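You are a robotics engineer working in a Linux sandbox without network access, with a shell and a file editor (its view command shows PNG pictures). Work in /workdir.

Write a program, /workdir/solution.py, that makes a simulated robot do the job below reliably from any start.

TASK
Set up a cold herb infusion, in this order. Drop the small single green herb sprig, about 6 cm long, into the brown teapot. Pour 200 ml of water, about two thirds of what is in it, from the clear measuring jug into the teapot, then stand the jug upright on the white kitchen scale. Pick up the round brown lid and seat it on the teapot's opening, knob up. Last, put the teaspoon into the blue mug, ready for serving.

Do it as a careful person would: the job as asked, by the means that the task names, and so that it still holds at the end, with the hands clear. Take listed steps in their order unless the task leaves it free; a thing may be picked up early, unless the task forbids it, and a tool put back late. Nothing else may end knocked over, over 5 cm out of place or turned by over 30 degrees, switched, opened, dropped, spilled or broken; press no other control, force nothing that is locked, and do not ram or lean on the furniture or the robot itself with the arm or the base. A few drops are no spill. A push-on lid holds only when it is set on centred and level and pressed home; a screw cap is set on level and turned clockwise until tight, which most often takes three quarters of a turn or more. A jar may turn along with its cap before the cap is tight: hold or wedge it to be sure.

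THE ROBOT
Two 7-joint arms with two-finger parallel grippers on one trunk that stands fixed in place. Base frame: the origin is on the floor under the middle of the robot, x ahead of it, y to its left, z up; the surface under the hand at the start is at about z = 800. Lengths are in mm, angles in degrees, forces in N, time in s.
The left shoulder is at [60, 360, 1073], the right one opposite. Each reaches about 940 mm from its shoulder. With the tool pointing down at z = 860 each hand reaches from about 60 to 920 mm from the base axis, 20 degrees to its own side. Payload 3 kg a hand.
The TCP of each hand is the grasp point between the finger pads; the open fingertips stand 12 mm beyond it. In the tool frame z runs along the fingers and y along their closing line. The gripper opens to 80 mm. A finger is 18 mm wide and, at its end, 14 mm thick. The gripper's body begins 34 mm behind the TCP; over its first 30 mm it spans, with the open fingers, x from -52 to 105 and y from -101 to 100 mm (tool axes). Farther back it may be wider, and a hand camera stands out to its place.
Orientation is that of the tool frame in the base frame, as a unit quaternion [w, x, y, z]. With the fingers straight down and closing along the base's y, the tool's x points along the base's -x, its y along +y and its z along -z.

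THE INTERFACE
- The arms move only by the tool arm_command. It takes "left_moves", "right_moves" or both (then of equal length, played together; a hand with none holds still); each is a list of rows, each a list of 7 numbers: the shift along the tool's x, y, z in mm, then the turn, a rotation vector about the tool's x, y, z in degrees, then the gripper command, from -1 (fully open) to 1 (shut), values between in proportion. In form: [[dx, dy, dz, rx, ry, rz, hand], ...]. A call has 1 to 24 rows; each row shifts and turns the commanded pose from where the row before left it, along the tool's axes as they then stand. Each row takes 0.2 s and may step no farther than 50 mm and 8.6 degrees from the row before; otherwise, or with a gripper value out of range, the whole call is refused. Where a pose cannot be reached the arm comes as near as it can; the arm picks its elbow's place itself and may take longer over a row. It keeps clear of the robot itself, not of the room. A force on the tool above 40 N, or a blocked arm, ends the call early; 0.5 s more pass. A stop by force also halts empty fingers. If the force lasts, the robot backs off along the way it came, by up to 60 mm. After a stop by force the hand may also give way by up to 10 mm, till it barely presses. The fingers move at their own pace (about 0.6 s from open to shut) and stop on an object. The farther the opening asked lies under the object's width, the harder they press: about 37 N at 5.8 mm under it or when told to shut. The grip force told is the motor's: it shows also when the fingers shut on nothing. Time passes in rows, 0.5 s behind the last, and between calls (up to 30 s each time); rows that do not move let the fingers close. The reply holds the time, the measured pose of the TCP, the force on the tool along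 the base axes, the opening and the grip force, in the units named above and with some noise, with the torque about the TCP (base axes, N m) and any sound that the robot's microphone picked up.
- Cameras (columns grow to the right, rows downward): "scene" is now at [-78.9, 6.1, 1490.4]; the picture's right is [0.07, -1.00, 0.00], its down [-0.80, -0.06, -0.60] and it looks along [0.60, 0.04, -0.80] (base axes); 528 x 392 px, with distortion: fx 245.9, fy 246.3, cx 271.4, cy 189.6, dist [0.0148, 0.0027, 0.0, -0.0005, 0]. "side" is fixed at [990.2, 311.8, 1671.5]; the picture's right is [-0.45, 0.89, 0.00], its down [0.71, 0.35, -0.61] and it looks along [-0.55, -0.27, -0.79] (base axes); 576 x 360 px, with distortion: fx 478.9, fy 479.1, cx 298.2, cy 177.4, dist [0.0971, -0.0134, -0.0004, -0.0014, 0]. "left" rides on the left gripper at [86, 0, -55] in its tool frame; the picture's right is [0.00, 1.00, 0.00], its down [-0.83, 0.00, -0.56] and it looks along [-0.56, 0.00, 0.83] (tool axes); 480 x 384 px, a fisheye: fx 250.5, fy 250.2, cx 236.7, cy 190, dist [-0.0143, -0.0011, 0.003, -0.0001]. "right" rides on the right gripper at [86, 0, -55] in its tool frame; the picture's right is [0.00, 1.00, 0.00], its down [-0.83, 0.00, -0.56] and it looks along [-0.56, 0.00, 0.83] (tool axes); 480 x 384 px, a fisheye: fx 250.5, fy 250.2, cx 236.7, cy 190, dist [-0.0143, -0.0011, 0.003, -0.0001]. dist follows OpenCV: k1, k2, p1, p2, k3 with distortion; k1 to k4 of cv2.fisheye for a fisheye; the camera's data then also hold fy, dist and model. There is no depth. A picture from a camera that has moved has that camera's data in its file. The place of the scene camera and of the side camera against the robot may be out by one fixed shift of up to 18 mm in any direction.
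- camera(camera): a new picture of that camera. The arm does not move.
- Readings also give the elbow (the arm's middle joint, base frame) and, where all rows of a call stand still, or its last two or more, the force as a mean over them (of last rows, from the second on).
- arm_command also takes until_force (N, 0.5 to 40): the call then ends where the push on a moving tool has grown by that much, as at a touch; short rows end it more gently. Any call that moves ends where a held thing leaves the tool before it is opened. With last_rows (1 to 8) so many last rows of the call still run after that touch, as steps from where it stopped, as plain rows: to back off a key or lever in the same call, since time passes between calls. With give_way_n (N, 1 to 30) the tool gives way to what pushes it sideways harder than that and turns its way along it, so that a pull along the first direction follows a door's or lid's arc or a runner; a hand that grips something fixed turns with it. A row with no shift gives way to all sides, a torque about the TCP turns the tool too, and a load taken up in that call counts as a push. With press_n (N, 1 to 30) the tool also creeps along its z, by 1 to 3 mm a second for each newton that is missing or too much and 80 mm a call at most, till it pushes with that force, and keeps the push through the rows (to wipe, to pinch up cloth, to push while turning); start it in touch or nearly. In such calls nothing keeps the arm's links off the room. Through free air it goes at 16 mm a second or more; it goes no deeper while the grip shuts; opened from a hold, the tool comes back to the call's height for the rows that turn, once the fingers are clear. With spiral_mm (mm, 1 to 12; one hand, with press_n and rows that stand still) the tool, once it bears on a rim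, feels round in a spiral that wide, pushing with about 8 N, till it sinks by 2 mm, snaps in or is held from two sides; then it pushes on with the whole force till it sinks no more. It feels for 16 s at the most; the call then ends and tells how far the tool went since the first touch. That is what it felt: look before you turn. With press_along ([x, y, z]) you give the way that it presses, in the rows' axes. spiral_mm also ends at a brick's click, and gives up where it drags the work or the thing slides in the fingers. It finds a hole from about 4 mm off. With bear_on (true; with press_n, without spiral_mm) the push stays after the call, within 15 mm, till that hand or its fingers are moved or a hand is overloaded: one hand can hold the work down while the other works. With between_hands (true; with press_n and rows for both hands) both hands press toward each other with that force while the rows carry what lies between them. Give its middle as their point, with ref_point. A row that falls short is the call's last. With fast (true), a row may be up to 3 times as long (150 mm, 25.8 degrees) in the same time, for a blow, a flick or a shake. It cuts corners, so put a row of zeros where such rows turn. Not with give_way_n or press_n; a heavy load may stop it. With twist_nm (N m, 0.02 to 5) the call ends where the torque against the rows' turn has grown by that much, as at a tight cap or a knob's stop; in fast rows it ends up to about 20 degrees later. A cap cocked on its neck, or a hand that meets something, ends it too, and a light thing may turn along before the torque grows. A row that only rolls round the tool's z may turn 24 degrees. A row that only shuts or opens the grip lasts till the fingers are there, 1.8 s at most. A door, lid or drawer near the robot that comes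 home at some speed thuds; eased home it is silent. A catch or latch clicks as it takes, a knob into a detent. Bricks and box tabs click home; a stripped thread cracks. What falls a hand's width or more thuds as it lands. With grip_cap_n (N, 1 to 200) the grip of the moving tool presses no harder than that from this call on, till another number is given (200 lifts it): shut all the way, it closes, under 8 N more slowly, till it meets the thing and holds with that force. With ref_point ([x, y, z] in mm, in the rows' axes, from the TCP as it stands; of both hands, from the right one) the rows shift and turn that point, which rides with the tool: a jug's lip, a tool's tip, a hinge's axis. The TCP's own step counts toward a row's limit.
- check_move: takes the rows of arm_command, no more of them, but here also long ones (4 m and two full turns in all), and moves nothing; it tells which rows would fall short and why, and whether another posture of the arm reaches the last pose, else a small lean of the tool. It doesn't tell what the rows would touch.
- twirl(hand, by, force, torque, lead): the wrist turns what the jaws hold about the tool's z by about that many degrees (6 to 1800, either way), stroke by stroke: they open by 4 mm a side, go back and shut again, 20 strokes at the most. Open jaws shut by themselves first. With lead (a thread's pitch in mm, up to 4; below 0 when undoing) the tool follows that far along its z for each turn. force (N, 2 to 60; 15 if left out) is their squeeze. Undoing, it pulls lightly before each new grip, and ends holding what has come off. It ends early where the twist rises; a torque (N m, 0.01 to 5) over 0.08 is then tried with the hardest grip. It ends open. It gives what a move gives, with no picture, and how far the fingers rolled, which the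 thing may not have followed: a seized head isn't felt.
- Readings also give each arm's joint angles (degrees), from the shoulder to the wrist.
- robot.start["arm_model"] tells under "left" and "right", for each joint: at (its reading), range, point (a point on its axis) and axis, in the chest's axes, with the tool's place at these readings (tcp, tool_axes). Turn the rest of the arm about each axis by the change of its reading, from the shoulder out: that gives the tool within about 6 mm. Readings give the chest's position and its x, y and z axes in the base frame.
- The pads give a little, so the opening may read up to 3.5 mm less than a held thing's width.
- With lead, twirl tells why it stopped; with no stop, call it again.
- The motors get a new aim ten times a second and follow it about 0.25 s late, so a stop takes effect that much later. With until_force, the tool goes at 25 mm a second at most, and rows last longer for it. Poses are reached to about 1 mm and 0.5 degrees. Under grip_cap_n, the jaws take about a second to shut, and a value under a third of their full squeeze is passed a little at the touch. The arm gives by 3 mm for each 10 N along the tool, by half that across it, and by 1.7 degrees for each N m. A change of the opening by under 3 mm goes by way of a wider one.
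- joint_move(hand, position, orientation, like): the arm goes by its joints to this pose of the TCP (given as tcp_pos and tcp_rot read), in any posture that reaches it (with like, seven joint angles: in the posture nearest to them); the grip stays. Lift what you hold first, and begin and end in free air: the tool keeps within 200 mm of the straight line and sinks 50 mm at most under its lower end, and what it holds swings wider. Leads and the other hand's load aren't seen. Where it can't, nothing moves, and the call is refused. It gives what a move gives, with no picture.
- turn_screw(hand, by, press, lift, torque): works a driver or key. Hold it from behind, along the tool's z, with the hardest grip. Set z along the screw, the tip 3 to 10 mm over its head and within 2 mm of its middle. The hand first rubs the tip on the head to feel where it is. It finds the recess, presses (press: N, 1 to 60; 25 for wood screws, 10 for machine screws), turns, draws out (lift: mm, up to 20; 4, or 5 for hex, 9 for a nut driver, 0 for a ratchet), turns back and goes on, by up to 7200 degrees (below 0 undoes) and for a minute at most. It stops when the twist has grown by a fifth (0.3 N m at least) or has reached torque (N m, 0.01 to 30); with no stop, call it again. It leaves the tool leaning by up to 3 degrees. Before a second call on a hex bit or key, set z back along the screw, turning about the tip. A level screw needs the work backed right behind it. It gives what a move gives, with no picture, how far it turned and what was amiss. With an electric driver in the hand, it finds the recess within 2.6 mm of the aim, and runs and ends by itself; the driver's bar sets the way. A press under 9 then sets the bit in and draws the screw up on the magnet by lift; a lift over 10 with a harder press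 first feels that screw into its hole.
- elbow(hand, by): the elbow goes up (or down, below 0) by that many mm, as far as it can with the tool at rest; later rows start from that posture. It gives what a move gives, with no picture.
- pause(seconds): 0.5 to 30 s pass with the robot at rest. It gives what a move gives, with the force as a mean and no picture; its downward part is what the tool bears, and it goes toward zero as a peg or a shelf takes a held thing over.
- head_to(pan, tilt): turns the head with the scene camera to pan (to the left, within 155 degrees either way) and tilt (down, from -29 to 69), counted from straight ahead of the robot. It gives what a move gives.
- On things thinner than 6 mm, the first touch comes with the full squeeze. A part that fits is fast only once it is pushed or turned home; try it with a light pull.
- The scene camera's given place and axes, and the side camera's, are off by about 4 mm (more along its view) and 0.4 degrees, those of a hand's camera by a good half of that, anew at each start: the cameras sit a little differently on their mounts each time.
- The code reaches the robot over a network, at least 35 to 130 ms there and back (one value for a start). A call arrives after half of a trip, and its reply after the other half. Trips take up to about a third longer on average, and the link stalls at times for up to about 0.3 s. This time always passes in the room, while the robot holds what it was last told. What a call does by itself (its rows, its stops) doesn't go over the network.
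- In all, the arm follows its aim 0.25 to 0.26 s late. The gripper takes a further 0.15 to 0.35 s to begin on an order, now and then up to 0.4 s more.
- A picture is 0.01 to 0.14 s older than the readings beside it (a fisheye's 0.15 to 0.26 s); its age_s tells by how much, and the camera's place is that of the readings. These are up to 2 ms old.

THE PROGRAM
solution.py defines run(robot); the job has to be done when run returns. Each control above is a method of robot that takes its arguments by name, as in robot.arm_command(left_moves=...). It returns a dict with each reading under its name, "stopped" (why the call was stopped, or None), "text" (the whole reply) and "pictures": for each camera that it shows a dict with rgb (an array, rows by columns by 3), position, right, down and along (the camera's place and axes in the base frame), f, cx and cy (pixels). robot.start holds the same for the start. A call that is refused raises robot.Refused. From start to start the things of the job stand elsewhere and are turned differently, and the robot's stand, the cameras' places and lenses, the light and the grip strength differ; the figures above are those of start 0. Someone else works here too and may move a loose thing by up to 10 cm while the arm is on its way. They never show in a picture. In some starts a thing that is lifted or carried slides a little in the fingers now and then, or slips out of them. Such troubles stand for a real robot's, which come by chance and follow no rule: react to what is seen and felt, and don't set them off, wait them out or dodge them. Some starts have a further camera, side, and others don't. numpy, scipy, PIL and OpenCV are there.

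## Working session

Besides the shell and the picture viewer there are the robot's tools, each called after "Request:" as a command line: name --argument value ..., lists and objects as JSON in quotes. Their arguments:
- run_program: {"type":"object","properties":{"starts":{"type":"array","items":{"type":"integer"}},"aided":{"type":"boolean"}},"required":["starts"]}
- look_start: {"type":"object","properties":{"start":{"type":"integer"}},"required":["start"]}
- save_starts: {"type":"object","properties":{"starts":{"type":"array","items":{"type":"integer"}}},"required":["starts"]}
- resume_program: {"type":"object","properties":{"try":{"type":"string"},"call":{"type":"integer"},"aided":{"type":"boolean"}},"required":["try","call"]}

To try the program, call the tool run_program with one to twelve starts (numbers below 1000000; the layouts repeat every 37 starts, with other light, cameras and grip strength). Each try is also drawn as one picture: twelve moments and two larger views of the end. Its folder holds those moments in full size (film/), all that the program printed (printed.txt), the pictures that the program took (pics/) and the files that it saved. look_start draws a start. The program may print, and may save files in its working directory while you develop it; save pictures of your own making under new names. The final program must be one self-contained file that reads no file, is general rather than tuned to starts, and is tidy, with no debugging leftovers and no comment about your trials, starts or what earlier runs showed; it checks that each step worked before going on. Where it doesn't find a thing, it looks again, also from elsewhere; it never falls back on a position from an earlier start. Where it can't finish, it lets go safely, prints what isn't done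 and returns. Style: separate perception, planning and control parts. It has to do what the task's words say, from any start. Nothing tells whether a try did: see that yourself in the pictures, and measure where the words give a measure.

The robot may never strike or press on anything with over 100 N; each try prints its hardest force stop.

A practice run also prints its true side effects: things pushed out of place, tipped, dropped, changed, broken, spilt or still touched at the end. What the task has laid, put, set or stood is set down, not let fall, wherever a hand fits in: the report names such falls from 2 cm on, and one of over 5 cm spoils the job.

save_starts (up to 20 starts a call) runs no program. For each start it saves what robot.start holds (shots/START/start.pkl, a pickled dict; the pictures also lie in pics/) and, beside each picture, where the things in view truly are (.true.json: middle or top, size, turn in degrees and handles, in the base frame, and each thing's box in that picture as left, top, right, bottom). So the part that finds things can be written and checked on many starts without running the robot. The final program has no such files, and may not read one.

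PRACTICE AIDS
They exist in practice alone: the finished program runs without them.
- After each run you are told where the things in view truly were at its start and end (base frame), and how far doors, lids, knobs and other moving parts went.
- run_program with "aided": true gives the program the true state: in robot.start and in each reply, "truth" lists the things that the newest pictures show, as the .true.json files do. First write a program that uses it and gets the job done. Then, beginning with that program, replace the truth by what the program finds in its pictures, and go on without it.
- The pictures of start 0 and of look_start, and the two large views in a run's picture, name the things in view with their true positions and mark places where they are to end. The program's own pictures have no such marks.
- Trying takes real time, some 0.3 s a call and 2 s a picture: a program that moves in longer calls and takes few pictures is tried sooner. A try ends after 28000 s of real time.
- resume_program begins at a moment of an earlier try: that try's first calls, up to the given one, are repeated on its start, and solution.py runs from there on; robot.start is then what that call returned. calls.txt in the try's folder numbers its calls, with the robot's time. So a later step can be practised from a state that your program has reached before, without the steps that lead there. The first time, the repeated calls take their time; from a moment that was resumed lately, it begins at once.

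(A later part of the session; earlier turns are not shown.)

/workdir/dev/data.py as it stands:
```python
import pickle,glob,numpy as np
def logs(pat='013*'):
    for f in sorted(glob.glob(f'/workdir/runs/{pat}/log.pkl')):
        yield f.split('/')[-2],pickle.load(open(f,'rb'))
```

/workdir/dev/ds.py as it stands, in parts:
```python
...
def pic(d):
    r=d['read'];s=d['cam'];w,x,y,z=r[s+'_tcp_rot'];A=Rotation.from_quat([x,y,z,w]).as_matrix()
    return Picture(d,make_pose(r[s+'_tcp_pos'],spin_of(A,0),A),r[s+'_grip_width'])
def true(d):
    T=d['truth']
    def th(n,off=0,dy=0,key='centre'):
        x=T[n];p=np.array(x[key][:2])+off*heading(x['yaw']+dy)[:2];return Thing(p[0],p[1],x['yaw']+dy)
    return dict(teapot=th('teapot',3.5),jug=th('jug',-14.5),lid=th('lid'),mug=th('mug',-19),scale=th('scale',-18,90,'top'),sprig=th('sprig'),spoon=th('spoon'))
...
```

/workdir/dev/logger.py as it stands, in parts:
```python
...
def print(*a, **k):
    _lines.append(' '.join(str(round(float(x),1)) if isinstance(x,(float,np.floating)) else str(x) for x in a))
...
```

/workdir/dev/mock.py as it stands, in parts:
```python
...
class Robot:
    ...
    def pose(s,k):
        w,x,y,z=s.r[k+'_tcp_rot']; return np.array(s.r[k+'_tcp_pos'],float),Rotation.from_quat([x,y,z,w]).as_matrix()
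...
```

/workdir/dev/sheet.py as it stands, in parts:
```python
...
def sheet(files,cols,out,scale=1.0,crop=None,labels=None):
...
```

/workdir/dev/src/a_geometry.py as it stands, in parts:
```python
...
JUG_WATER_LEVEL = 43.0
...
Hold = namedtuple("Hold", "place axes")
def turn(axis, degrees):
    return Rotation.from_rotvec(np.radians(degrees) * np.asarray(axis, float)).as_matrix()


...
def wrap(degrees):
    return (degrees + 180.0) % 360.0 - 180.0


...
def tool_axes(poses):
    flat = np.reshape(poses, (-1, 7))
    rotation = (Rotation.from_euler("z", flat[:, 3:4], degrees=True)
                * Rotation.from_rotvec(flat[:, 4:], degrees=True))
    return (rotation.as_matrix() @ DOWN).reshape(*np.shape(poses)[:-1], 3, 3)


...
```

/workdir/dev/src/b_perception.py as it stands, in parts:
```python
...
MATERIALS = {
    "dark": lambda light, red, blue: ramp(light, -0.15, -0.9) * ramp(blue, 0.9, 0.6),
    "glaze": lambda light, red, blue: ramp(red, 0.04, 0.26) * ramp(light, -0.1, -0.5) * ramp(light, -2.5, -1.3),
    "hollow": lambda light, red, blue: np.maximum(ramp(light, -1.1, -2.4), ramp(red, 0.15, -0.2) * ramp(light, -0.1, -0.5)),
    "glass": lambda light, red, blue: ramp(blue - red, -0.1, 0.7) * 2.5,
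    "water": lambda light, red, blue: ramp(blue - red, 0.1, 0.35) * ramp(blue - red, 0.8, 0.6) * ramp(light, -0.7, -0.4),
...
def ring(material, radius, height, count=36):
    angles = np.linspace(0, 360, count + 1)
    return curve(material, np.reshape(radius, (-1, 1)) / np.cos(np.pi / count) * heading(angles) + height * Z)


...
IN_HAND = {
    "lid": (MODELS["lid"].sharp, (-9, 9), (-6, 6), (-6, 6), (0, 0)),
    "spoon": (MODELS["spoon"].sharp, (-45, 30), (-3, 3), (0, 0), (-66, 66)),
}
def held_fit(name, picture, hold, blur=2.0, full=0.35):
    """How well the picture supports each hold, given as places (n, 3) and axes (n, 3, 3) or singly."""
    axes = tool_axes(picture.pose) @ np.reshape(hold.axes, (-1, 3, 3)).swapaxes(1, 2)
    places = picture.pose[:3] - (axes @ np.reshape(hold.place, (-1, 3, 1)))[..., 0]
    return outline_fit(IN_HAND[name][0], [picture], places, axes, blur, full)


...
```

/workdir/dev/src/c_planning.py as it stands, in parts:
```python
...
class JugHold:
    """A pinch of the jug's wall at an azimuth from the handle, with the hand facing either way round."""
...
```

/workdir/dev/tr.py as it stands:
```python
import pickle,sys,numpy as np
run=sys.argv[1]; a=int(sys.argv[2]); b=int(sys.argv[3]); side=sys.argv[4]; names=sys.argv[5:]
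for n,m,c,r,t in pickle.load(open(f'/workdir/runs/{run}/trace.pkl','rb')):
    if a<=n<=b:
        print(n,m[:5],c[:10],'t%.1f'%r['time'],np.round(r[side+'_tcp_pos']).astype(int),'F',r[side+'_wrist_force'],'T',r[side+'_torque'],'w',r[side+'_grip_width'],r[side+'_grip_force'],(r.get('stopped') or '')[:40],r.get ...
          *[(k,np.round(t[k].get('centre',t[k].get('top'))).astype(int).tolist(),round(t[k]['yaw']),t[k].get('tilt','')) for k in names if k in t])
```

```bash
cd /workdir/dev; ls ../runs/018_start1 ../runs/018_start1/film; cat ../runs/018_start1/out.txt | head -12; python3 tr.py 018_start1 26 42 right sprig | cut -c1-170;  python3 tr.py 018_start1 26 42 left sprig | cut -c1-170
```

```text
../runs/018_start1:
calls.txt
film
film.png
log.pkl
out.txt
pics
printed.txt
solution.py
trace.pkl

../runs/018_start1/film:
00_0s.png
01_18s.png
02_58s.png
03_78s.png
04_98s.png
05_134s.png
06_167s.png
07_207s.png
08_251s.png
09_307s.png
10_396s.png
11_454s.png
# best_grasp left [452. 166. 814.  41.   0.   0.   0.] m1.81 c32
# best_grasp left [452. 166. 814.  26.   0.   0.   0.] m1.69 c30
# best_grasp left [452. 168. 814.  38.   0.   0.   0.] m1.82 c34
# best_grasp left [452. 168. 814.  23.   0.   0.   0.] m1.69 c30
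# touch pick False 0.0
# grasp sprig 28.0 20.8
  [41] heard: thud
  [41] stopped in row 9 (left hand): the held thing left the tool; the commanded pose is now the 
Setback: the sprig is no longer in the hand.
# best_grasp None
# best_grasp None
Setback: there is no room to grasp the sprig.
26 pause wait t25.5 [ 741 -170 1159] F [-0.1, 0.7, 1.5] T [0.0, 0.04, 0.01] w 80.0 0.0   ('sprig', [450, 165, 806], 50, 3)
28 arm_c play t28.8 [ 501 -423 1156] F [-0.2, -0.7, 0.4] T [0.0, -0.01, -0.03] w 80.0 0.0   ('sprig', [450, 165, 806], 50, 3)
29 arm_c play t49.4 [ 502 -423 1156] F [0.2, -0.1, 0.1] T [-0.01, 0.0, -0.01] w 80.0 0.1   ('sprig', [450, 165, 806], 50, 3)
30 pause wait t50.5 [ 502 -423 1156] F [0.7, -0.5, -0.7] T [-0.01, 0.01, -0.02] w 80.0 0.1   ('sprig', [450, 165, 806], 50, 3)
32 arm_c play t53.1 [ 502 -423 1156] F [0.2, 0.5, -0.7] T [-0.01, -0.01, -0.01] w 80.0 0.1   ('sprig', [450, 165, 806], 50, 3)
33 arm_c play t58.1 [ 502 -423 1156] F [-1.5, 0.0, -0.8] T [0.04, 0.01, 0.03] w 80.0 0.0   ('sprig', [450, 165, 806], 50, 3)
34 pause wait t59.1 [ 502 -423 1156] F [-0.5, -0.2, 0.0] T [0.01, -0.04, 0.02] w 80.0 0.0   ('sprig', [450, 165, 806], 50, 3)
36 arm_c play t61.6 [ 502 -423 1156] F [-0.1, -0.8, -0.4] T [-0.03, 0.0, 0.02] w 80.0 0.1   ('sprig', [450, 165, 806], 50, 3)
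37 arm_c play t66.3 [ 502 -423 1156] F [-0.5, -0.5, -0.3] T [-0.02, 0.01, -0.03] w 80.0 0.1   ('sprig', [450, 165, 806], 50, 3)
38 arm_c play t67.9 [ 502 -423 1156] F [0.8, 0.0, 0.5] T [0.01, 0.02, 0.01] w 80.0 0.1   ('sprig', [448, 168, 806], 44, 3)
39 arm_c play t69.7 [ 502 -422 1156] F [0.1, -0.1, 0.4] T [0.0, -0.01, -0.02] w 80.0 0.1   ('sprig', [448, 167, 866], 44, 4)
40 arm_c play t71.6 [ 502 -423 1156] F [-0.5, 0.0, 0.2] T [0.0, -0.01, -0.01] w 80.0 0.1   ('sprig', [450, 169, 1008], 44, 3)
41 arm_c play t74.0 [ 502 -424 1156] F [1.6, -1.2, -1.4] T [0.07, 0.1, -0.02] w 80.0 0.2 stopped in row 9 (left hand): the held t thud ('sprig', [734, 64, 809], -68, 166)
42 arm_c play t75.3 [ 502 -422 1156] F [-0.4, -0.7, -0.5] T [-0.03, -0.04, -0.02] w 80.0 0.2   ('sprig', [723, 57, 804], -63, 169)
26 pause wait t25.5 [ 502  419 1158] F [-0.1, -0.1, -0.4] T [-0.02, 0.01, 0.03] w 79.9 0.0   ('sprig', [450, 165, 806], 50, 3)
28 arm_c play t28.8 [ 502  419 1158] F [-0.3, 0.0, 0.7] T [0.0, -0.06, -0.01] w 79.9 0.0   ('sprig', [450, 165, 806], 50, 3)
29 arm_c play t49.4 [ 474  189 1017] F [1.2, 0.4, -0.5] T [0.01, -0.03, 0.0] w 54.0 0.1   ('sprig', [450, 165, 806], 50, 3)
30 pause wait t50.5 [ 474  189 1017] F [-0.3, 0.3, -0.2] T [0.0, -0.05, -0.03] w 54.0 0.0   ('sprig', [450, 165, 806], 50, 3)
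32 arm_c play t53.1 [451 170 979] F [-0.8, -0.2, -0.6] T [-0.01, -0.02, -0.01] w 54.0 0.1   ('sprig', [450, 165, 806], 50, 3)
33 arm_c play t58.1 [453 169 874] F [0.1, -0.1, 0.3] T [0.03, 0.0, 0.0] w 54.0 0.0   ('sprig', [450, 165, 806], 50, 3)
34 pause wait t59.1 [453 169 874] F [-0.4, -0.4, -0.5] T [0.0, -0.01, 0.01] w 54.0 0.0   ('sprig', [450, 165, 806], 50, 3)
36 arm_c play t61.6 [452 169 835] F [-0.5, -0.8, 0.0] T [0.0, -0.02, 0.02] w 54.0 0.1   ('sprig', [450, 165, 806], 50, 3)
37 arm_c play t66.3 [450 170 813] F [0.1, 0.1, 0.3] T [0.02, -0.06, -0.04] w 54.0 0.0   ('sprig', [450, 165, 806], 50, 3)
38 arm_c play t67.9 [450 169 814] F [0.9, 0.0, -0.2] T [0.02, -0.01, 0.01] w 28.0 20.8   ('sprig', [448, 168, 806], 44, 3)
39 arm_c play t69.7 [451 169 874] F [0.4, 0.0, 0.0] T [0.01, -0.01, -0.03] w 28.0 21.5   ('sprig', [448, 167, 866], 44, 4)
40 arm_c play t71.6 [ 453  171 1016] F [0.4, -0.5, -0.6] T [-0.01, 0.03, 0.03] w 28.0 20.9   ('sprig', [450, 169, 1008], 44, 3)
41 arm_c play t74.0 [ 645   60 1017] F [0.5, -0.7, -1.9] T [0.08, 0.06, 0.0] w 0.0 15.8 stopped in row 9 (left hand): the held t thud ('sprig', [734, 64, 809], -68, 166)
42 arm_c play t75.3 [ 643   64 1116] F [-0.2, 0.7, 0.9] T [-0.01, 0.0, 0.0] w 0.0 16.6   ('sprig', [723, 57, 804], -63, 169)
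```

```bash
cd /workdir/dev
cat g1.py; python3 - <<'E'
exec(open('ds.py').read())
ims=[]
for run,L in logs('018_start1'):
    S=[d for d in L if d['tags'][1]=='survey']
    print(len(S), true(S[15]))
    ims+= [cv2.resize(S[k]['rgb'],None,fx=1.35,fy=1.35) for k in (10,14)]
for run,L in logs('018_start28'):
    S=[d for d in L if d['tags'][1]=='survey']
    print(len(S),[d['call'] for d in S][24:])
    ims+= [cv2.resize(S[k]['rgb'],None,fx=1.35,fy=1.35) for k in (28,)]
sheet(ims,3,'v.png')
E
```

```text
exec(open('ds.py').read())
import sys
for run,L in logs(sys.argv[1]):
    sheet([L[int(i)]['rgb'] for i in sys.argv[2:]],4,'v.png'); break
64 {'teapot': Thing(x=np.float64(649.5), y=np.float64(0.0), yaw=0.0, z=800.0), 'jug': Thing(x=np.float64(639.5), y=np.float64(169.0), yaw=180.0, z=800.0), 'lid': Thing(x=np.float64(414.0), y=np.float64(-7.0), yaw=2.0, z=800.0), 'mug': Thing(x=np.float64(526.5655145601111), y=np.float64(-293.1740746908986), yaw=53.0, z=800.0), 'scale': Thing(x=np.float64(510.0), y=np.float64(400.0), yaw=0.0, z=800.0), 'sprig': Thing(x=np.float64(723.0), y=np.float64(57.0), yaw=-63.0, z=800.0), 'spoon': Thing(x=np.float64(434.0), y=np.float64(-205.0), yaw=-84.0, z=800.0)}
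56 [178, 181, 184, 187, 191, 194, 197, 200, 218, 221, 224, 227, 231, 234, 237, 240, 262, 265, 268, 271, 275, 278, 281, 284, 288, 291, 294, 297, 301, 304, 307, 310]
```

View /workdir/dev/v.png

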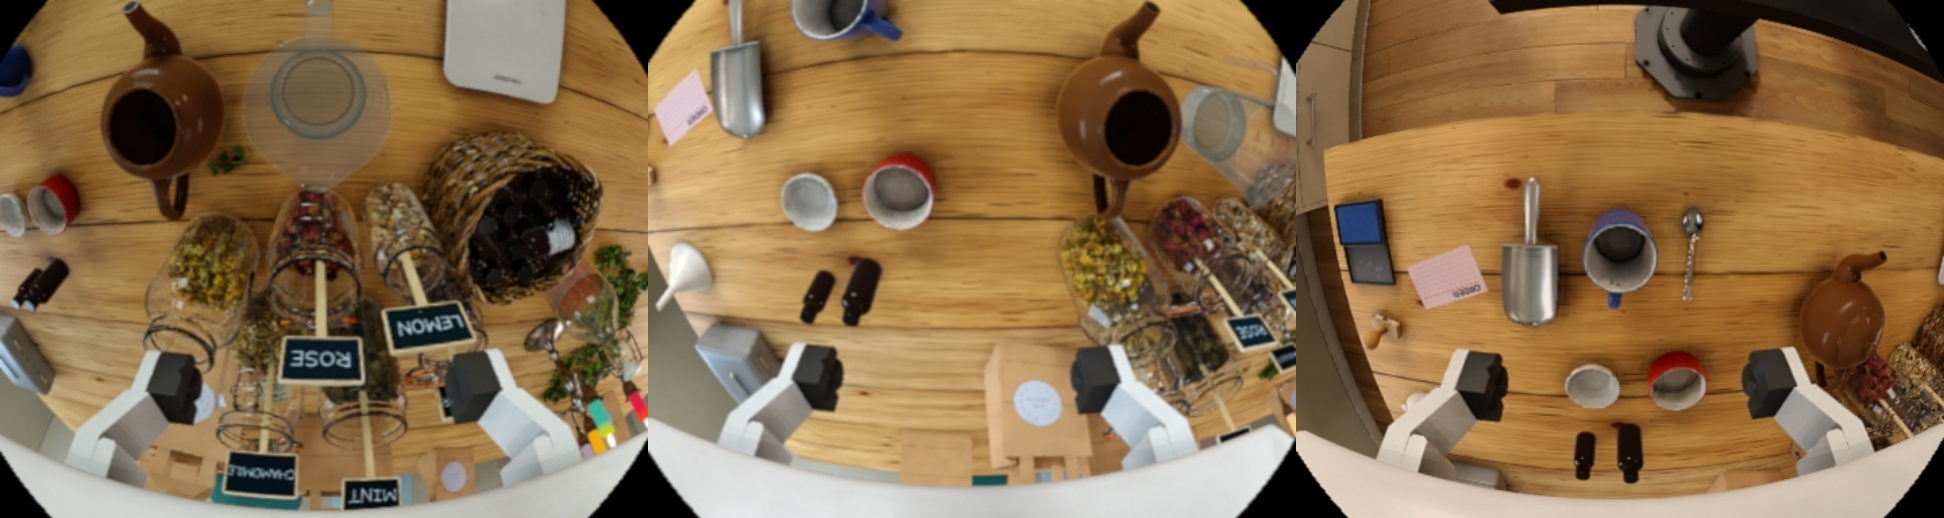

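```bash
cd /workdir/dev; python3 - <<'E'
import pickle,glob,numpy as np
for f in sorted(glob.glob('../runs/01[3-8]*/trace.pkl')):
    T=pickle.load(open(f,'rb')); ev=[]
    for (n0,m0,c0,r0,t0),(n,m,c,r,t) in zip(T,T[1:]):
        for s in('left','right'):
            if r0[s+'_grip_force']>8 and r0[s+'_grip_width']>1 and r[s+'_grip_force']>3 and abs(r[s+'_grip_width']-r0[s+'_grip_width'])>0.55:
                ev.append('[%d %s w%.1f>%.1f z%d]'%(n,s[0],r0[s+'_grip_width'],r[s+'_grip_width'],r[s+'_tcp_pos'][2]-800))
        if r.get('stopped') and 'fell' in r['stopped']: ev.append(r['stopped'])
    print(f[8:-10],len(T),*ev)
E
python3 tr.py 018_start12 300 345 left jug | grep -v pause | cut -c1-190; sed -n 1,400p ../runs/018_start12/calls.txt | sed -n 318,330p | cut -c1-200
```

```text
013_start2 155
013_start3 101
013_start4 155 [55 l w4.1>3.4 z258]
013_start5 166 [218 r w26.5>0.0 z95]
013_start6 161 [60 l w4.5>2.9 z248]
013_start7 152 [219 r w7.8>0.0 z84]
014_start11 102 [67 l w3.8>2.7 z258]
014_start12 152 [57 l w3.7>3.0 z261]
014_start24 208 [153 r w4.8>2.1 z24] [203 r w6.0>1.5 z124] [267 r w27.3>26.7 z35]
014_start28 158
014_start29 113 [39 r w27.5>26.7 z214] [72 l w3.9>2.8 z256] [83 l w3.0>3.9 z260] [84 l w3.9>2.7 z256]
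014_start36 132 [22 r w26.7>0.0 z203]
014_start54 174 [138 r w4.7>1.9 z37] [196 r w6.0>2.4 z123] [249 r w5.6>0.0 z98]
014_start9 163 [158 r w4.4>1.7 z29] [187 r w5.6>1.7 z22]
015_start34 13
015_start45 13
015_start57 13
015_start8 13
016_start29 21
016_start3 21
017_start29 379 [144 l w3.3>2.6 z113] [189 l w4.1>2.7 z268] [288 l w3.5>2.6 z268] [335 l w4.3>3.1 z268] [385 l w3.7>3.0 z266] [436 l w4.0>3.1 z269] [489 l w4.0>3.3 z268]
017_start3 174
018_start1 208 [41 l w28.0>0.0 z217]
018_start12 352 [313 l w4.1>3.2 z268] [455 l w3.7>2.9 z222]
018_start17 280 [97 l w3.8>2.8 z267]
018_start24 248
018_start28 236 [256 r w6.0>1.7 z19]
018_start29 215 [41 r w27.5>26.7 z214] [44 r w26.7>0.1 z168]
018_start8 178
018_start9 214
301 arm_c play t564.6 [ 746    1 1079] F [0.1, 0.0, -0.1] T [-0.02, 0.0, 0.02] w 79.9 0.1   ('jug', [526, 203, 872], -168, 0)
302 arm_c play t567.8 [ 536  169 1090] F [0.1, -0.5, -0.1] T [-0.03, 0.02, 0.04] w 79.9 0.1   ('jug', [526, 203, 872], -168, 0)
305 arm_c play t574.5 [ 536  244 1092] F [0.0, 0.8, -1.4] T [-0.01, 0.0, -0.01] w 79.9 0.0   ('jug', [526, 203, 872], -168, 0)
308 arm_c play t583.3 [494 172 976] F [-0.8, -0.2, -0.1] T [-0.01, -0.04, 0.01] w 34.0 0.0   ('jug', [526, 203, 872], -168, 0)
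311 arm_c play t588.7 [499 170 914] F [-0.3, 0.2, 0.0] T [0.01, -0.02, -0.01] w 34.0 0.1   ('jug', [526, 203, 872], -168, 0)
312 arm_c play t590.5 [499 170 914] F [-0.8, -0.5, 0.6] T [-0.02, 0.03, 0.02] w 4.1 28.8   ('jug', [528, 202, 872], -170, 0)
313 arm_c play t593.7 [ 498  169 1068] F [-0.1, 0.3, -5.6] T [-0.16, 0.22, 0.02] w 3.2 28.8   ('jug', [528, 203, 1002], -174, 0)
314 arm_c play t596.3 [498 173 959] F [0.0, -0.9, -4.4] T [-0.17, 0.17, -0.01] w 3.2 29.1   ('jug', [528, 207, 894], -174, 0)
315 arm_c play t599.1 [498 172 938] F [1.3, 0.0, -3.5] T [-0.12, 0.2, -0.03] w 3.2 29.0 stopped in row 11 (left hand): the force  ('jug', [528, 206, 873], -174, 0)
316 arm_c play t600.7 [498 172 938] F [-0.6, 0.2, 0.3] T [0.01, 0.03, -0.02] w 33.9 0.1   ('jug', [528, 207, 872], -174, 0)
317 arm_c play t602.4 [ 498  173 1000] F [0.6, -0.8, 0.1] T [0.01, -0.01, 0.02] w 33.9 0.1   ('jug', [528, 207, 872], -174, 0)
318 arm_c play t603.8 [ 496  171 1115] F [0.8, 1.2, 0.7] T [0.02, 0.03, 0.02] w 33.9 0.0   ('jug', [528, 207, 872], -174, 0)
319 joint go_home t605.2 [ 499  420 1160] F [0.4, 0.3, -0.1] T [0.04, 0.02, 0.02] w 33.9 0.0   ('jug', [528, 207, 872], -174, 0)
320 joint go_home t607.4 [ 500  420 1160] F [0.4, 0.2, -0.7] T [0.05, 0.0, 0.02] w 33.9 0.0   ('jug', [528, 207, 872], -174, 0)
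321 arm_c play t608.8 [ 489  292 1160] F [0.8, -0.9, -0.8] T [0.0, 0.05, -0.01] w 80.0 0.1   ('jug', [528, 207, 872], -174, 0)
324 arm_c play t611.1 [ 551  290 1158] F [-0.2, -0.6, 0.2] T [-0.02, 0.0, 0.02] w 80.0 0.0   ('jug', [528, 207, 872], -174, 0)
327 arm_c play t614.0 [ 680  168 1160] F [-0.7, 0.0, -0.1] T [-0.01, -0.03, -0.02] w 80.0 0.1   ('jug', [528, 207, 872], -174, 0)
330 arm_c play t616.3 [ 737  171 1162] F [0.0, -0.1, 1.0] T [-0.01, 0.01, 0.03] w 80.0 0.0   ('jug', [528, 207, 872], -174, 0)
333 arm_c play t620.8 [ 501  420 1158] F [0.4, 0.1, 0.4] T [-0.01, 0.02, -0.01] w 80.0 0.1   ('jug', [528, 207, 872], -174, 0)
334 arm_c play t622.2 [ 501  420 1159] F [0.2, 1.0, -0.7] T [0.03, 0.05, -0.02] w 80.0 0.0   ('jug', [528, 207, 872], -174, 0)
337 arm_c play t625.2 [ 501  420 1159] F [-0.2, -0.3, 0.2] T [-0.03, 0.02, -0.05] w 80.0 0.0   ('jug', [528, 207, 872], -174, 0)
340 arm_c play t628.9 [ 501  420 1158] F [0.4, -0.3, -0.7] T [0.04, -0.01, 0.01] w 80.0 0.1   ('jug', [528, 207, 872], -174, 0)
343 arm_c play t631.3 [ 501  420 1158] F [0.3, 0.2, 0.3] T [-0.02, -0.01, -0.02] w 80.0 0.0   ('jug', [528, 207, 872], -174, 0)
318 603.8 s arm_command
319 605.2 s joint_move
320 607.4 s joint_move
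321 608.8 s arm_command
322 609.9 s pause
323 610.0 s camera
324 611.1 s arm_command
325 612.3 s pause
326 612.4 s camera
327 614.0 s arm_command
328 615.2 s pause
329 615.3 s camera
330 616.3 s arm_command
```

```bash
cd /workdir/dev; python3 tr.py 018_start12 345 372 left jug | grep -v pause | cut -c1-190; python3 - <<'E'
import pickle,glob,numpy as np
for f in sorted(glob.glob('../runs/01[3-8]*/trace.pkl')):
    T=pickle.load(open(f,'rb')); ev=[]
    for i,((n0,m0,c0,r0,t0),(n,m,c,r,t)) in enumerate(zip(T,T[1:])):
        s='left'
        if 'jug' in t and 'jug' in t0 and r0[s+'_grip_force']>8 and 1<r0[s+'_grip_width']<7 and r0[s+'_tcp_pos'][2]<940 and r[s+'_tcp_pos'][2]>1000 and t['jug']['centre'][2]>900:
            ev.append('[%d w%.1f>%.1f slide%.0f F%.0f]'%(n,r0[s+'_grip_width'],r[s+'_grip_width'],r[s+'_tcp_pos'][2]-r0[s+'_tcp_pos'][2]-t['jug']['centre'][2]+t0['jug']['centre'][2],r[s+'_grip_force']))
    if ev: print(f[8:-10],*ev)
E
```

```text
346 arm_c play t635.7 [ 501  420 1158] F [-0.8, 0.5, -0.1] T [0.01, -0.03, 0.0] w 80.0 0.1   ('jug', [528, 207, 872], -174, 0)
347 arm_c play t652.1 [ 501  420 1158] F [-0.4, 0.1, 0.4] T [-0.02, 0.01, 0.02] w 80.0 0.0   ('jug', [528, 207, 872], -174, 0)
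348 arm_c play t655.5 [ 748    0 1015] F [0.5, -0.6, -0.8] T [0.02, 0.01, 0.01] w 80.0 0.0   ('jug', [528, 207, 872], -174, 0)
351 arm_c play t658.5 [ 749   -1 1072] F [-0.3, -0.1, 0.2] T [-0.05, 0.01, -0.01] w 80.0 0.1   ('jug', [528, 207, 872], -174, 0)
352 arm_c play t659.6 [ 747    1 1082] F [-1.0, 0.9, 0.4] T [-0.01, -0.01, 0.0] w 80.0 0.0   ('jug', [528, 207, 872], -174, 0)
353 joint go_home t662.8 [ 501  420 1160] F [-0.7, 0.5, 0.1] T [0.05, 0.0, 0.01] w 80.0 0.0   ('jug', [528, 207, 872], -174, 0)
354 joint go_home t664.4 [ 501  420 1160] F [-0.6, 0.3, 0.0] T [-0.02, -0.01, 0.01] w 80.0 0.1   ('jug', [528, 207, 872], -174, 0)
355 arm_c play t666.5 [ 490  291 1158] F [-0.9, 1.2, -0.2] T [0.0, 0.0, 0.0] w 80.0 0.0   ('jug', [528, 207, 872], -174, 0)
358 arm_c play t669.6 [ 552  290 1161] F [-0.7, 0.2, -0.7] T [0.0, -0.03, -0.02] w 80.0 0.1   ('jug', [528, 207, 872], -174, 0)
361 arm_c play t672.6 [ 681  170 1161] F [0.4, -0.5, -0.9] T [0.04, 0.05, 0.02] w 80.0 0.0   ('jug', [528, 207, 872], -174, 0)
364 arm_c play t675.1 [ 738  171 1159] F [-0.6, 0.0, -0.5] T [0.05, 0.0, 0.0] w 80.0 0.0   ('jug', [528, 207, 872], -174, 0)
367 arm_c play t679.5 [ 500  415 1161] F [-0.2, 0.5, -0.5] T [-0.01, -0.03, -0.04] w 80.0 0.0   ('jug', [528, 207, 872], -174, 0)
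368 arm_c play t681.0 [ 500  415 1161] F [-0.2, -0.1, 1.4] T [0.07, 0.03, -0.01] w 80.0 0.0   ('jug', [528, 207, 872], -174, 0)
371 arm_c play t683.2 [ 500  415 1161] F [-0.1, -0.1, 0.0] T [0.01, 0.01, 0.02] w 80.0 0.1   ('jug', [528, 207, 872], -174, 0)
013_start2 [55 w3.7>3.7 slide0 F22]
013_start3 [55 w3.8>3.8 slide-0 F36]
013_start4 [55 w4.1>3.4 slide0 F36]
013_start5 [77 w4.1>4.1 slide-0 F26]
013_start6 [55 w4.3>4.3 slide-0 F31]
013_start7 [55 w4.2>4.2 slide-0 F39]
014_start11 [55 w3.9>3.9 slide1 F33]
014_start12 [55 w3.7>3.7 slide1 F29]
014_start24 [55 w4.2>4.2 slide-1 F33]
014_start28 [55 w4.0>4.0 slide-0 F33]
014_start29 [72 w3.9>2.8 slide28 F23]
014_start36 [77 w4.1>4.1 slide0 F43]
014_start54 [55 w4.1>4.1 slide1 F25]
014_start9 [55 w4.0>4.0 slide1 F31]
017_start29 [92 w3.0>3.0 slide0 F24] [138 w3.3>3.3 slide0 F23] [188 w4.0>4.1 slide-0 F23] [238 w4.1>4.1 slide0 F23] [288 w3.5>2.6 slide25 F23] [334 w4.1>4.3 slide-0 F23] [384 w3.7>3.7 slide-0 F23] [435 w3.9>4.0 slide0 F23] [485 w4.0>4.0 slide1 F23]
017_start3 [92 w3.7>3.7 slide0 F35]
018_start12 [97 w4.3>4.3 slide-0 F29] [151 w4.2>4.0 slide0 F28] [205 w4.2>4.2 slide-0 F29] [259 w4.0>4.0 slide0 F29] [313 w4.1>3.2 slide24 F29] [397 w3.7>3.7 slide-0 F29] [451 w3.7>3.7 slide-1 F29]
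018_start17 [96 w3.4>3.8 slide-0 F27] [151 w4.0>4.0 slide0 F27]
018_start24 [144 w3.7>3.7 slide-0 F34]
018_start28 [96 w4.0>4.1 slide1 F33]
018_start29 [95 w3.3>3.3 slide1 F23] [145 w3.5>3.3 slide1 F22]
018_start8 [96 w3.8>3.8 slide0 F22]
018_start9 [145 w3.8>3.8 slide0 F31]
```

```bash
cd /workdir/dev; cat slip.py; python3 - <<'E'
import pickle,glob,numpy as np
from scipy.spatial.transform import Rotation
T=pickle.load(open('../runs/017_start29/trace.pkl','rb'))
print(T[100][4]['jug'])
for f in sorted(glob.glob('../runs/01[3-8]*/trace.pkl')):
    T=pickle.load(open(f,'rb')); ev=[]; ref=None; out=[]
    for n,m,c,r,t in T:
        s='left'
        held='jug' in t and r[s+'_grip_force']>8 and 1<r[s+'_grip_width']<7 and np.linalg.norm(np.array(t['jug']['centre'])-r[s+'_tcp_pos'])<120
        if not held: ref=None; continue
        w,x,y,z=r[s+'_tcp_rot']; A=Rotation.from_quat([x,y,z,w]).as_matrix()
        rel=(np.array(t['jug']['centre'])-r[s+'_tcp_pos'])@A
        upright=A[2,2]<-0.98
        if ref is None: ref=rel; w0=r[s+'_grip_width']; out.append('|'); last=None; continue
        cur=(r[s+'_grip_width'],np.round(rel-ref))
        if upright and (last is None or abs(cur[0]-last[0])>0.45 or np.abs(cur[1]-last[1]).max()>3):
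            if last is not None or abs(cur[0]-w0)>.45 or np.abs(cur[1]).max()>3: out.append('[%d w%.1f>%.1f d%s t%s]'%(n,w0,cur[0],cur[1].astype(int).tolist(),t['jug'].get('tilt')))
            last=cur
    if len(out)>1 and set(out)!={'|'}: print(f[8:-10],*out)
E
```

```text
import pickle,glob,sys,numpy as np
from scipy.spatial.transform import Rotation as R
for f in sorted(glob.glob('/workdir/runs/%s/trace.pkl'%sys.argv[1])):
    T=pickle.load(open(f,'rb')); out=[]
    for side in('left','right'):
        held=None
        for n,m,c,r,t in T:
            w=r[side+'_grip_width']; q=r[side+'_tcp_rot']; A=R.from_quat(q[1:]+q[:1]).as_matrix(); p=np.array(r[side+'_tcp_pos'])
            rel=lambda k:A.T@(np.array(t[k]['centre'])-p)
            if held is None:
                if r[side+'_grip_force']>10 and w>1:
                    c=[k for k in t if k in('sprig','jug','lid','spoon')]
                    if not c: continue
                    k=min(c,key=lambda k:np.linalg.norm(rel(k))); held=[k,rel(k),w,n]; out.append('\n   %s%d w%.1f F%.0f'%(k,n,w,r[side+'_grip_force']))
            elif r[side+'_grip_force']<1: held=None
            elif held[0] in t:
                d=rel(held[0])-held[1]
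                if np.linalg.norm(d)>(4 if held[0]!='jug' else 5) or abs(w-held[2])>0.45:
                    out.append('[%d d=%s w%.1f]'%(n,np.round(d).astype(int).tolist(),w)); held[1]=rel(held[0]); held[2]=w
    print(f.split('/')[-2],''.join(l for l in ' '.join(out).split('\n') if '[' in l)[:420])
{'name': 'measuring jug', 'centre': [458.0, 233.0, 872.0], 'size': [173.0, 120.0, 145.0], 'yaw': -34.0, 'tilt': 0, 'foot_top_z': [800.0, 945.0], 'handles': [[525.0, 188.0, 880.0]]}
013_start4 | [55 w4.1>3.4 d[-1, 0, 0] t1] [67 w4.1>2.8 d[-1, 0, 1] t0]
013_start6 | [66 w4.3>2.5 d[1, 0, 1] t3]
014_start11 | [67 w3.9>2.7 d[0, -1, 1] t1]
014_start12 | [57 w3.7>3.0 d[0, 0, 2] t1]
014_start29 | [72 w3.9>2.8 d[-1, 0, 28] t1] [83 w3.9>3.9 d[-1, 5, 30] t5] [84 w3.9>2.7 d[-2, 0, 28] t0]
017_start29 | | [144 w3.3>2.6 d[1, 0, 0] t0] | [189 w4.0>2.7 d[1, 0, 2] t0] | | [288 w3.5>2.6 d[-1, 0, 25] t1] | [335 w4.1>3.1 d[0, 1, 2] t0] | [385 w3.7>3.0 d[0, 0, 2] t1] | [436 w3.9>3.1 d[0, 1, 2] t0] | [489 w4.0>3.3 d[-1, 0, 3] t0]
018_start12 | | | | | [313 w4.1>3.2 d[2, 1, 24] t0] | [401 w3.7>3.2 d[1, 1, 1] t2] | [455 w3.7>2.9 d[1, 0, 1] t1]
018_start17 | [97 w3.4>2.8 d[-2, 0, 0] t1] |
018_start29 | | [156 w3.5>2.8 d[-1, 0, 1] t12]
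```

```bash
cd /workdir/dev
python3 - <<'E'
exec(open('ds.py').read())
ims=[]
for run,L in logs('01[3-8]*'):
    o=[]
    for d in L:
        r=d['read']
        if d['cam']=='left' and 'jug' in d['truth'] and r['left_grip_force']>8 and 1<r['left_grip_width']<7 and np.linalg.norm(np.array(d['truth']['jug']['centre'])-r['left_tcp_pos'])<120:
            P=pic(d); o.append('%d:%d'%(d['call'],r['left_tcp_pos'][2]-d['truth']['jug']['centre'][2]-42))
            if run.endswith('014_start29') or run.endswith('018_start8') or run.endswith('018_start28'): ims.append(cv2.resize(d['rgb'],None,fx=1.3,fy=1.3))
    if o: print(run[-12:],*o)
sheet(ims[:6],3,'v.png')
E
```

```text
013_start2 54:0 56:0 58:0 64:8 68:0
013_start3 54:0 56:0 58:0 64:8 68:0
013_start4 54:0 56:1 59:2 65:10 70:1
013_start5 76:0 78:0 80:0 86:8 89:0
013_start6 54:0 56:0 58:0 64:9 68:1
013_start7 54:0 56:0 58:0 64:8 68:1
014_start11 54:0 56:0 58:0 64:9 69:0
014_start12 54:0 56:0 58:1 64:8 69:0
014_start24 54:0 56:0 58:0 64:8 68:0
014_start28 54:0 56:0 58:0 64:8 69:0
014_start29 71:0 73:26 75:25 81:18 85:26
014_start36 76:-1 78:0 80:0 86:7 90:0
014_start54 54:-1 56:0 58:0 64:7 69:-1
014_start9 54:-1 56:0 58:0 64:7 68:0
017_start29 141:-2 191:2 241:0 337:1 387:2 438:0 488:-1
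017_start3 95:-1 108:0
018_start12 100:-1 154:-1 208:0 262:-1 400:-2 454:0
018_start17 99:0 154:-1 167:-1
018_start24 147:-1 159:-1
018_start28 99:-1 112:-1
018_start29 148:0 161:0
018_start8 99:2 112:1
018_start9 148:-1 160:-1
```

View /workdir/dev/v.png

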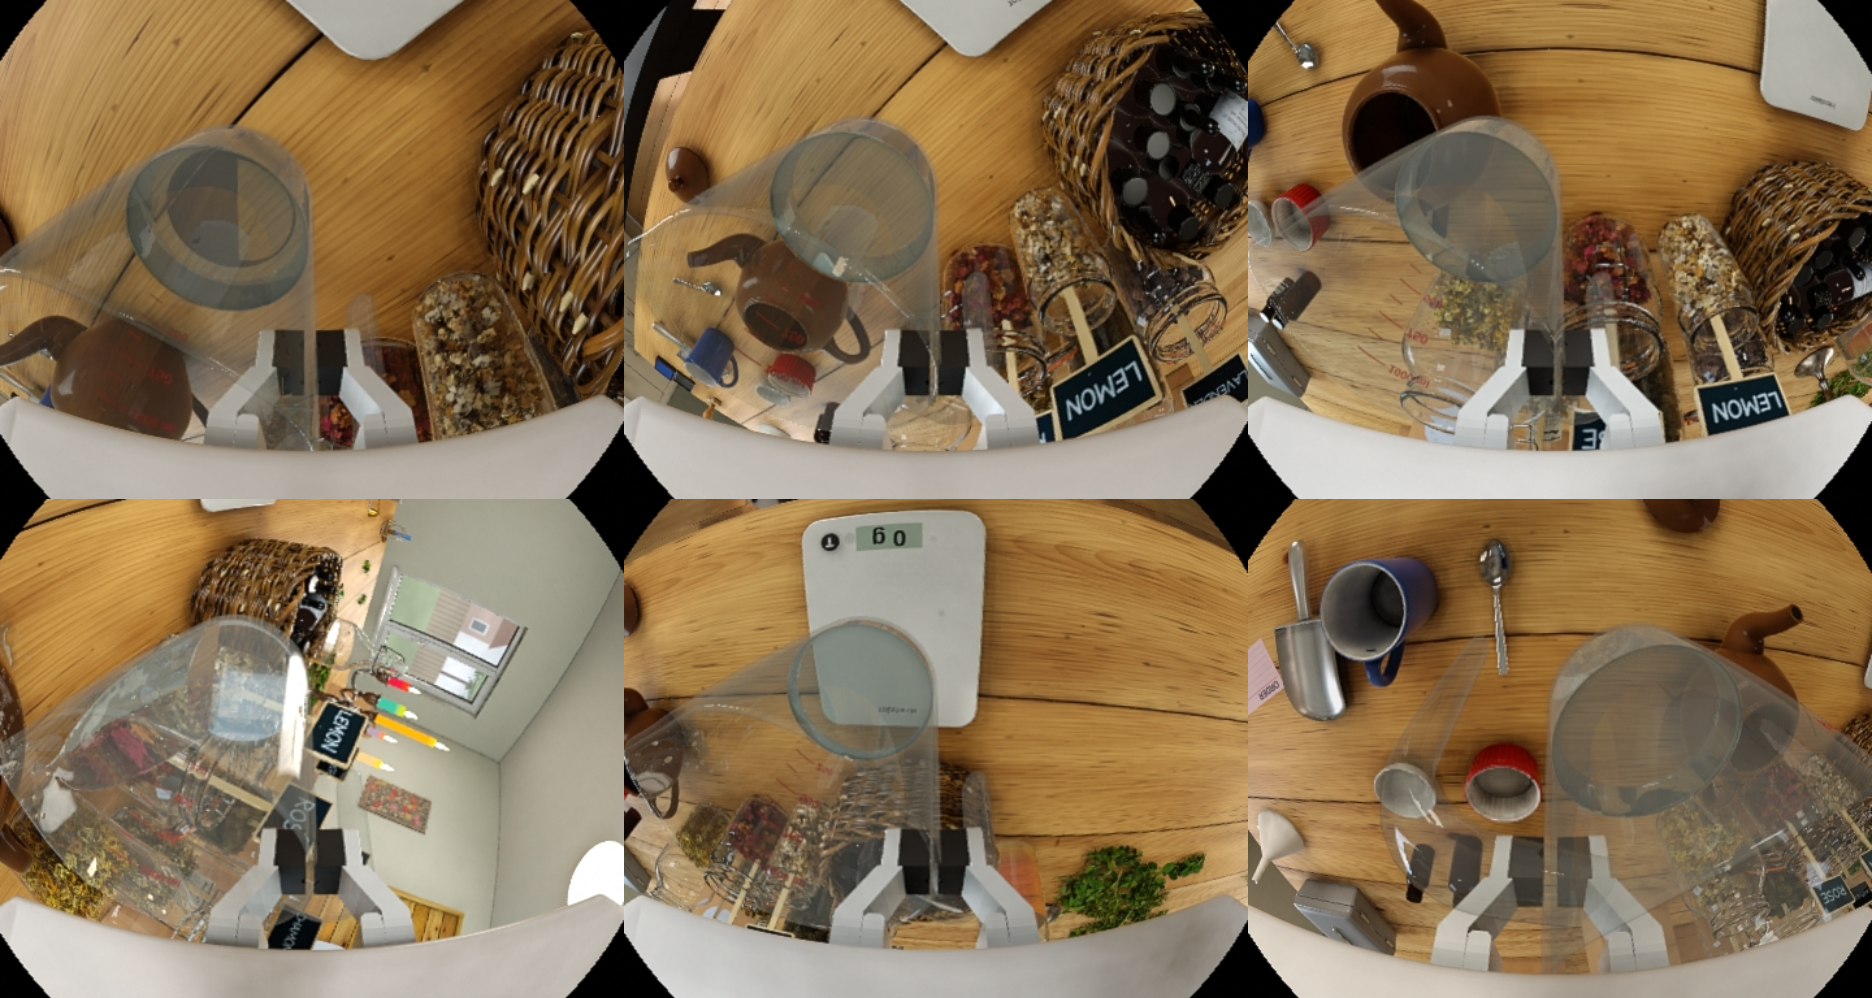

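```bash
cd /workdir/dev; cat > j1.py <<'E'
exec(open('ds.py').read())
import sys
MATERIALS['tint']=lambda light,red,blue: blue-red
MATERIALS['tint2']=lambda light,red,blue: -red
def sample_holds():
    for run,L in logs(sys.argv[1]):
        for d in L:
            r=d['read']
            if d['cam']=='left' and 'jug' in d['truth'] and r['left_grip_force']>8 and 1<r['left_grip_width']<7 and np.linalg.norm(np.array(d['truth']['jug']['centre'])-r['left_tcp_pos'])<120:
                P=pic(d); A=tool_axes(P.pose)
                if A[2,2]>-.98: continue
                j=true(d)['jug']; slide=r['left_tcp_pos'][2]-d['truth']['jug']['centre'][2]-42
                az=wrap(np.degrees(np.arctan2(P.pose[1]-j.y,P.pose[0]-j.x))-j.yaw)
                hs=[JugHold(28*np.sign(az),f) for f in(1,-1)]
                h=max(hs,key=lambda h:np.trace((turn(Z,j.yaw)@h.axes).T@A))
                yield run[-11:],d,P,h,slide
data=list(sample_holds()); pickle.dump([(a,b['call'],b['tags']) for a,b,*_ in data],open('/tmp/j.pkl','wb'))
for mat,full,blur in (('tint',0.1,0.8),('tint2',0.04,0.8),('tint2',0.08,0.8),('tint2',0.06,1.2)):
    out=[];prev=None
    for run,d,P,h,slide in data:
        poured = prev==run and (d['call']-pc>3 and run[:2]!='17' and '018_start12'[-11:]!=run and '17_start29' not in run and not(run.endswith('17') and d['call']<160)); prev=run; pc=d['call']
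        if poured: continue
        IN_HAND['jug']=([ring(mat,51.3,JUG_WATER_LEVEL,48)],)
        sl=np.array(list(product(np.arange(-8,9,2.),np.arange(-8,9,2.),np.arange(-8,37,2.))))
        f=held_fit('jug',P,Hold(h.place+sl,np.tile(h.axes,(len(sl),1,1))),blur,full)
        k=f.argmax(); other=f[np.abs(sl[:,2]-sl[k,2])>12].max()
        out.append((slide,sl[k,2]-slide,f[k],f[k]-other,*sl[k,:2]))
    out=np.array(out); print(mat,full,blur,len(out),'err',np.round(out[:,1]).astype(int).tolist(),'\n fit',out[:,2].min().round(2),np.median(out[:,2]).round(2),'gap',np.sort(out[:,3])[:8].round(2),np.median(out[:,3]).round(2),np.abs(out[:,4:]).max(0))
E
python3 j1.py '01[3-8]*'
```

```text
tint 0.1 0.8 63 err [-2, -2, 1, -2, 26, 3, 1, -3, -7, -2, -4, 0, -4, -6, -5, -3, -2, -2, 4, 2, 2, -1, -2, -5, 5, 4, 4, -3, 28, -5, 8, 5, 8, 3, 1, 2, 1, 0, 0, 1, 1, -2, 4, 5, 6, 5, 5, 5, 7, 1, -5, -2, -3, -2, -1, -2, -2, -1, 1, 0, 6, 0, -1] 
 fit 0.6 0.8 gap [0.03 0.04 0.08 0.11 0.16 0.2  0.2  0.22] 0.31 [8. 8.]
tint2 0.04 0.8 63 err [0, -2, 1, -2, -2, 3, 1, -3, -3, 0, 0, 2, -4, -6, -5, -1, -2, -6, 2, 2, 2, -1, -2, -5, 5, 4, 6, 1, 28, -5, 8, 7, 8, 1, 5, 4, 1, 0, -2, 1, 1, 0, 8, 7, 8, 9, 9, 7, 5, 3, -3, -2, -3, -2, -1, -2, -2, -1, 1, 0, 6, 0, 1] 
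 fit 0.68 0.87 gap [0.1  0.16 0.16 0.19 0.19 0.23 0.24 0.24] 0.38 [8. 8.]
tint2 0.08 0.8 63 err [0, -2, 1, 0, -2, 1, -3, -3, -3, 0, 0, 2, -4, -4, -3, -1, -2, -2, 4, 4, 2, -1, -2, -3, 5, 4, 0, 1, 28, -1, 8, 9, 8, 3, 3, 4, 1, 0, -2, 1, 3, 0, 10, 9, 8, 7, 5, 7, 7, 1, -3, -2, -3, -2, -1, -2, -2, -1, 1, 0, 6, 0, 3] 
 fit 0.55 0.76 gap [0.08 0.1  0.13 0.16 0.17 0.17 0.19 0.2 ] 0.33 [6. 8.]
tint2 0.06 1.2 63 err [0, -2, 1, -2, -4, 3, 1, -3, -5, 2, 0, 2, -2, -6, -5, -1, -2, -2, 2, 2, 2, -1, -2, -5, 5, 4, 0, -3, 28, -5, 6, 5, 8, 1, 3, 4, 1, 0, -2, 1, 1, -2, 8, 7, 4, 7, 5, 7, 7, 1, -3, -2, -3, -2, -1, -2, -2, -1, 1, 0, 6, -2, -1] 
 fit 0.63 0.84 gap [0.15 0.15 0.17 0.17 0.18 0.22 0.23 0.24] 0.35 [8. 8.]
```

```bash
cd /workdir/dev; cat > j2.py <<'E'
exec(open('j1.py').read().split('for mat,full')[0])
out=[];prev=None
for run,d,P,h,slide in data:
    poured = prev==run and (d['call']-pc>3 and run[:2]!='17' and '018_start12'[-11:]!=run and '17_start29' not in run and not(run.endswith('17') and d['call']<160)); prev=run; pc=d['call']
    if poured: continue
    res=[]
    for outl in ([ring('tint2',51.3,JUG_WATER_LEVEL,48)],[ring('tint2',51.3,JUG_WATER_LEVEL,48),ring('tint2',48,1,24)]):
        IN_HAND['jug']=(outl,)
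        sl=np.array(list(product(np.arange(-8,9,2.),np.arange(-8,9,2.),np.arange(-8,37,2.))))
        f=held_fit('jug',P,Hold(h.place+sl,np.tile(h.axes,(len(sl),1,1))),1.2,.06)
        k=f.argmax(); res+=[int(sl[k,2]),round(float(f[k]),2),round(float(f[k]-f[np.abs(sl[:,2]-sl[k,2])>12].max()),2)]
    if abs(res[0]-slide)>6 or abs(res[3]-slide)>6 or slide>10: print(run,d['call'],round(slide),res)
E
python3 j2.py '01[3-8]*'
```

```text
014_start28 56 0 [28, 0.73, 0.15, 28, 0.52, 0.03]
014_start29 71 0 [6, 0.99, 0.54, 8, 0.83, 0.38]
014_start29 73 27 [32, 0.97, 0.4, 34, 0.76, 0.29]
014_start29 75 26 [34, 0.94, 0.31, 36, 0.71, 0.16]
017_start29 141 -2 [6, 0.83, 0.25, 4, 0.68, 0.3]
017_start29 191 3 [10, 0.82, 0.29, 10, 0.68, 0.29]
017_start29 241 0 [4, 0.82, 0.35, 6, 0.68, 0.28]
017_start29 337 1 [8, 0.82, 0.22, 6, 0.68, 0.3]
017_start29 438 1 [8, 0.83, 0.23, 6, 0.68, 0.29]
017_start29 488 -1 [6, 0.8, 0.33, 6, 0.72, 0.27]
```

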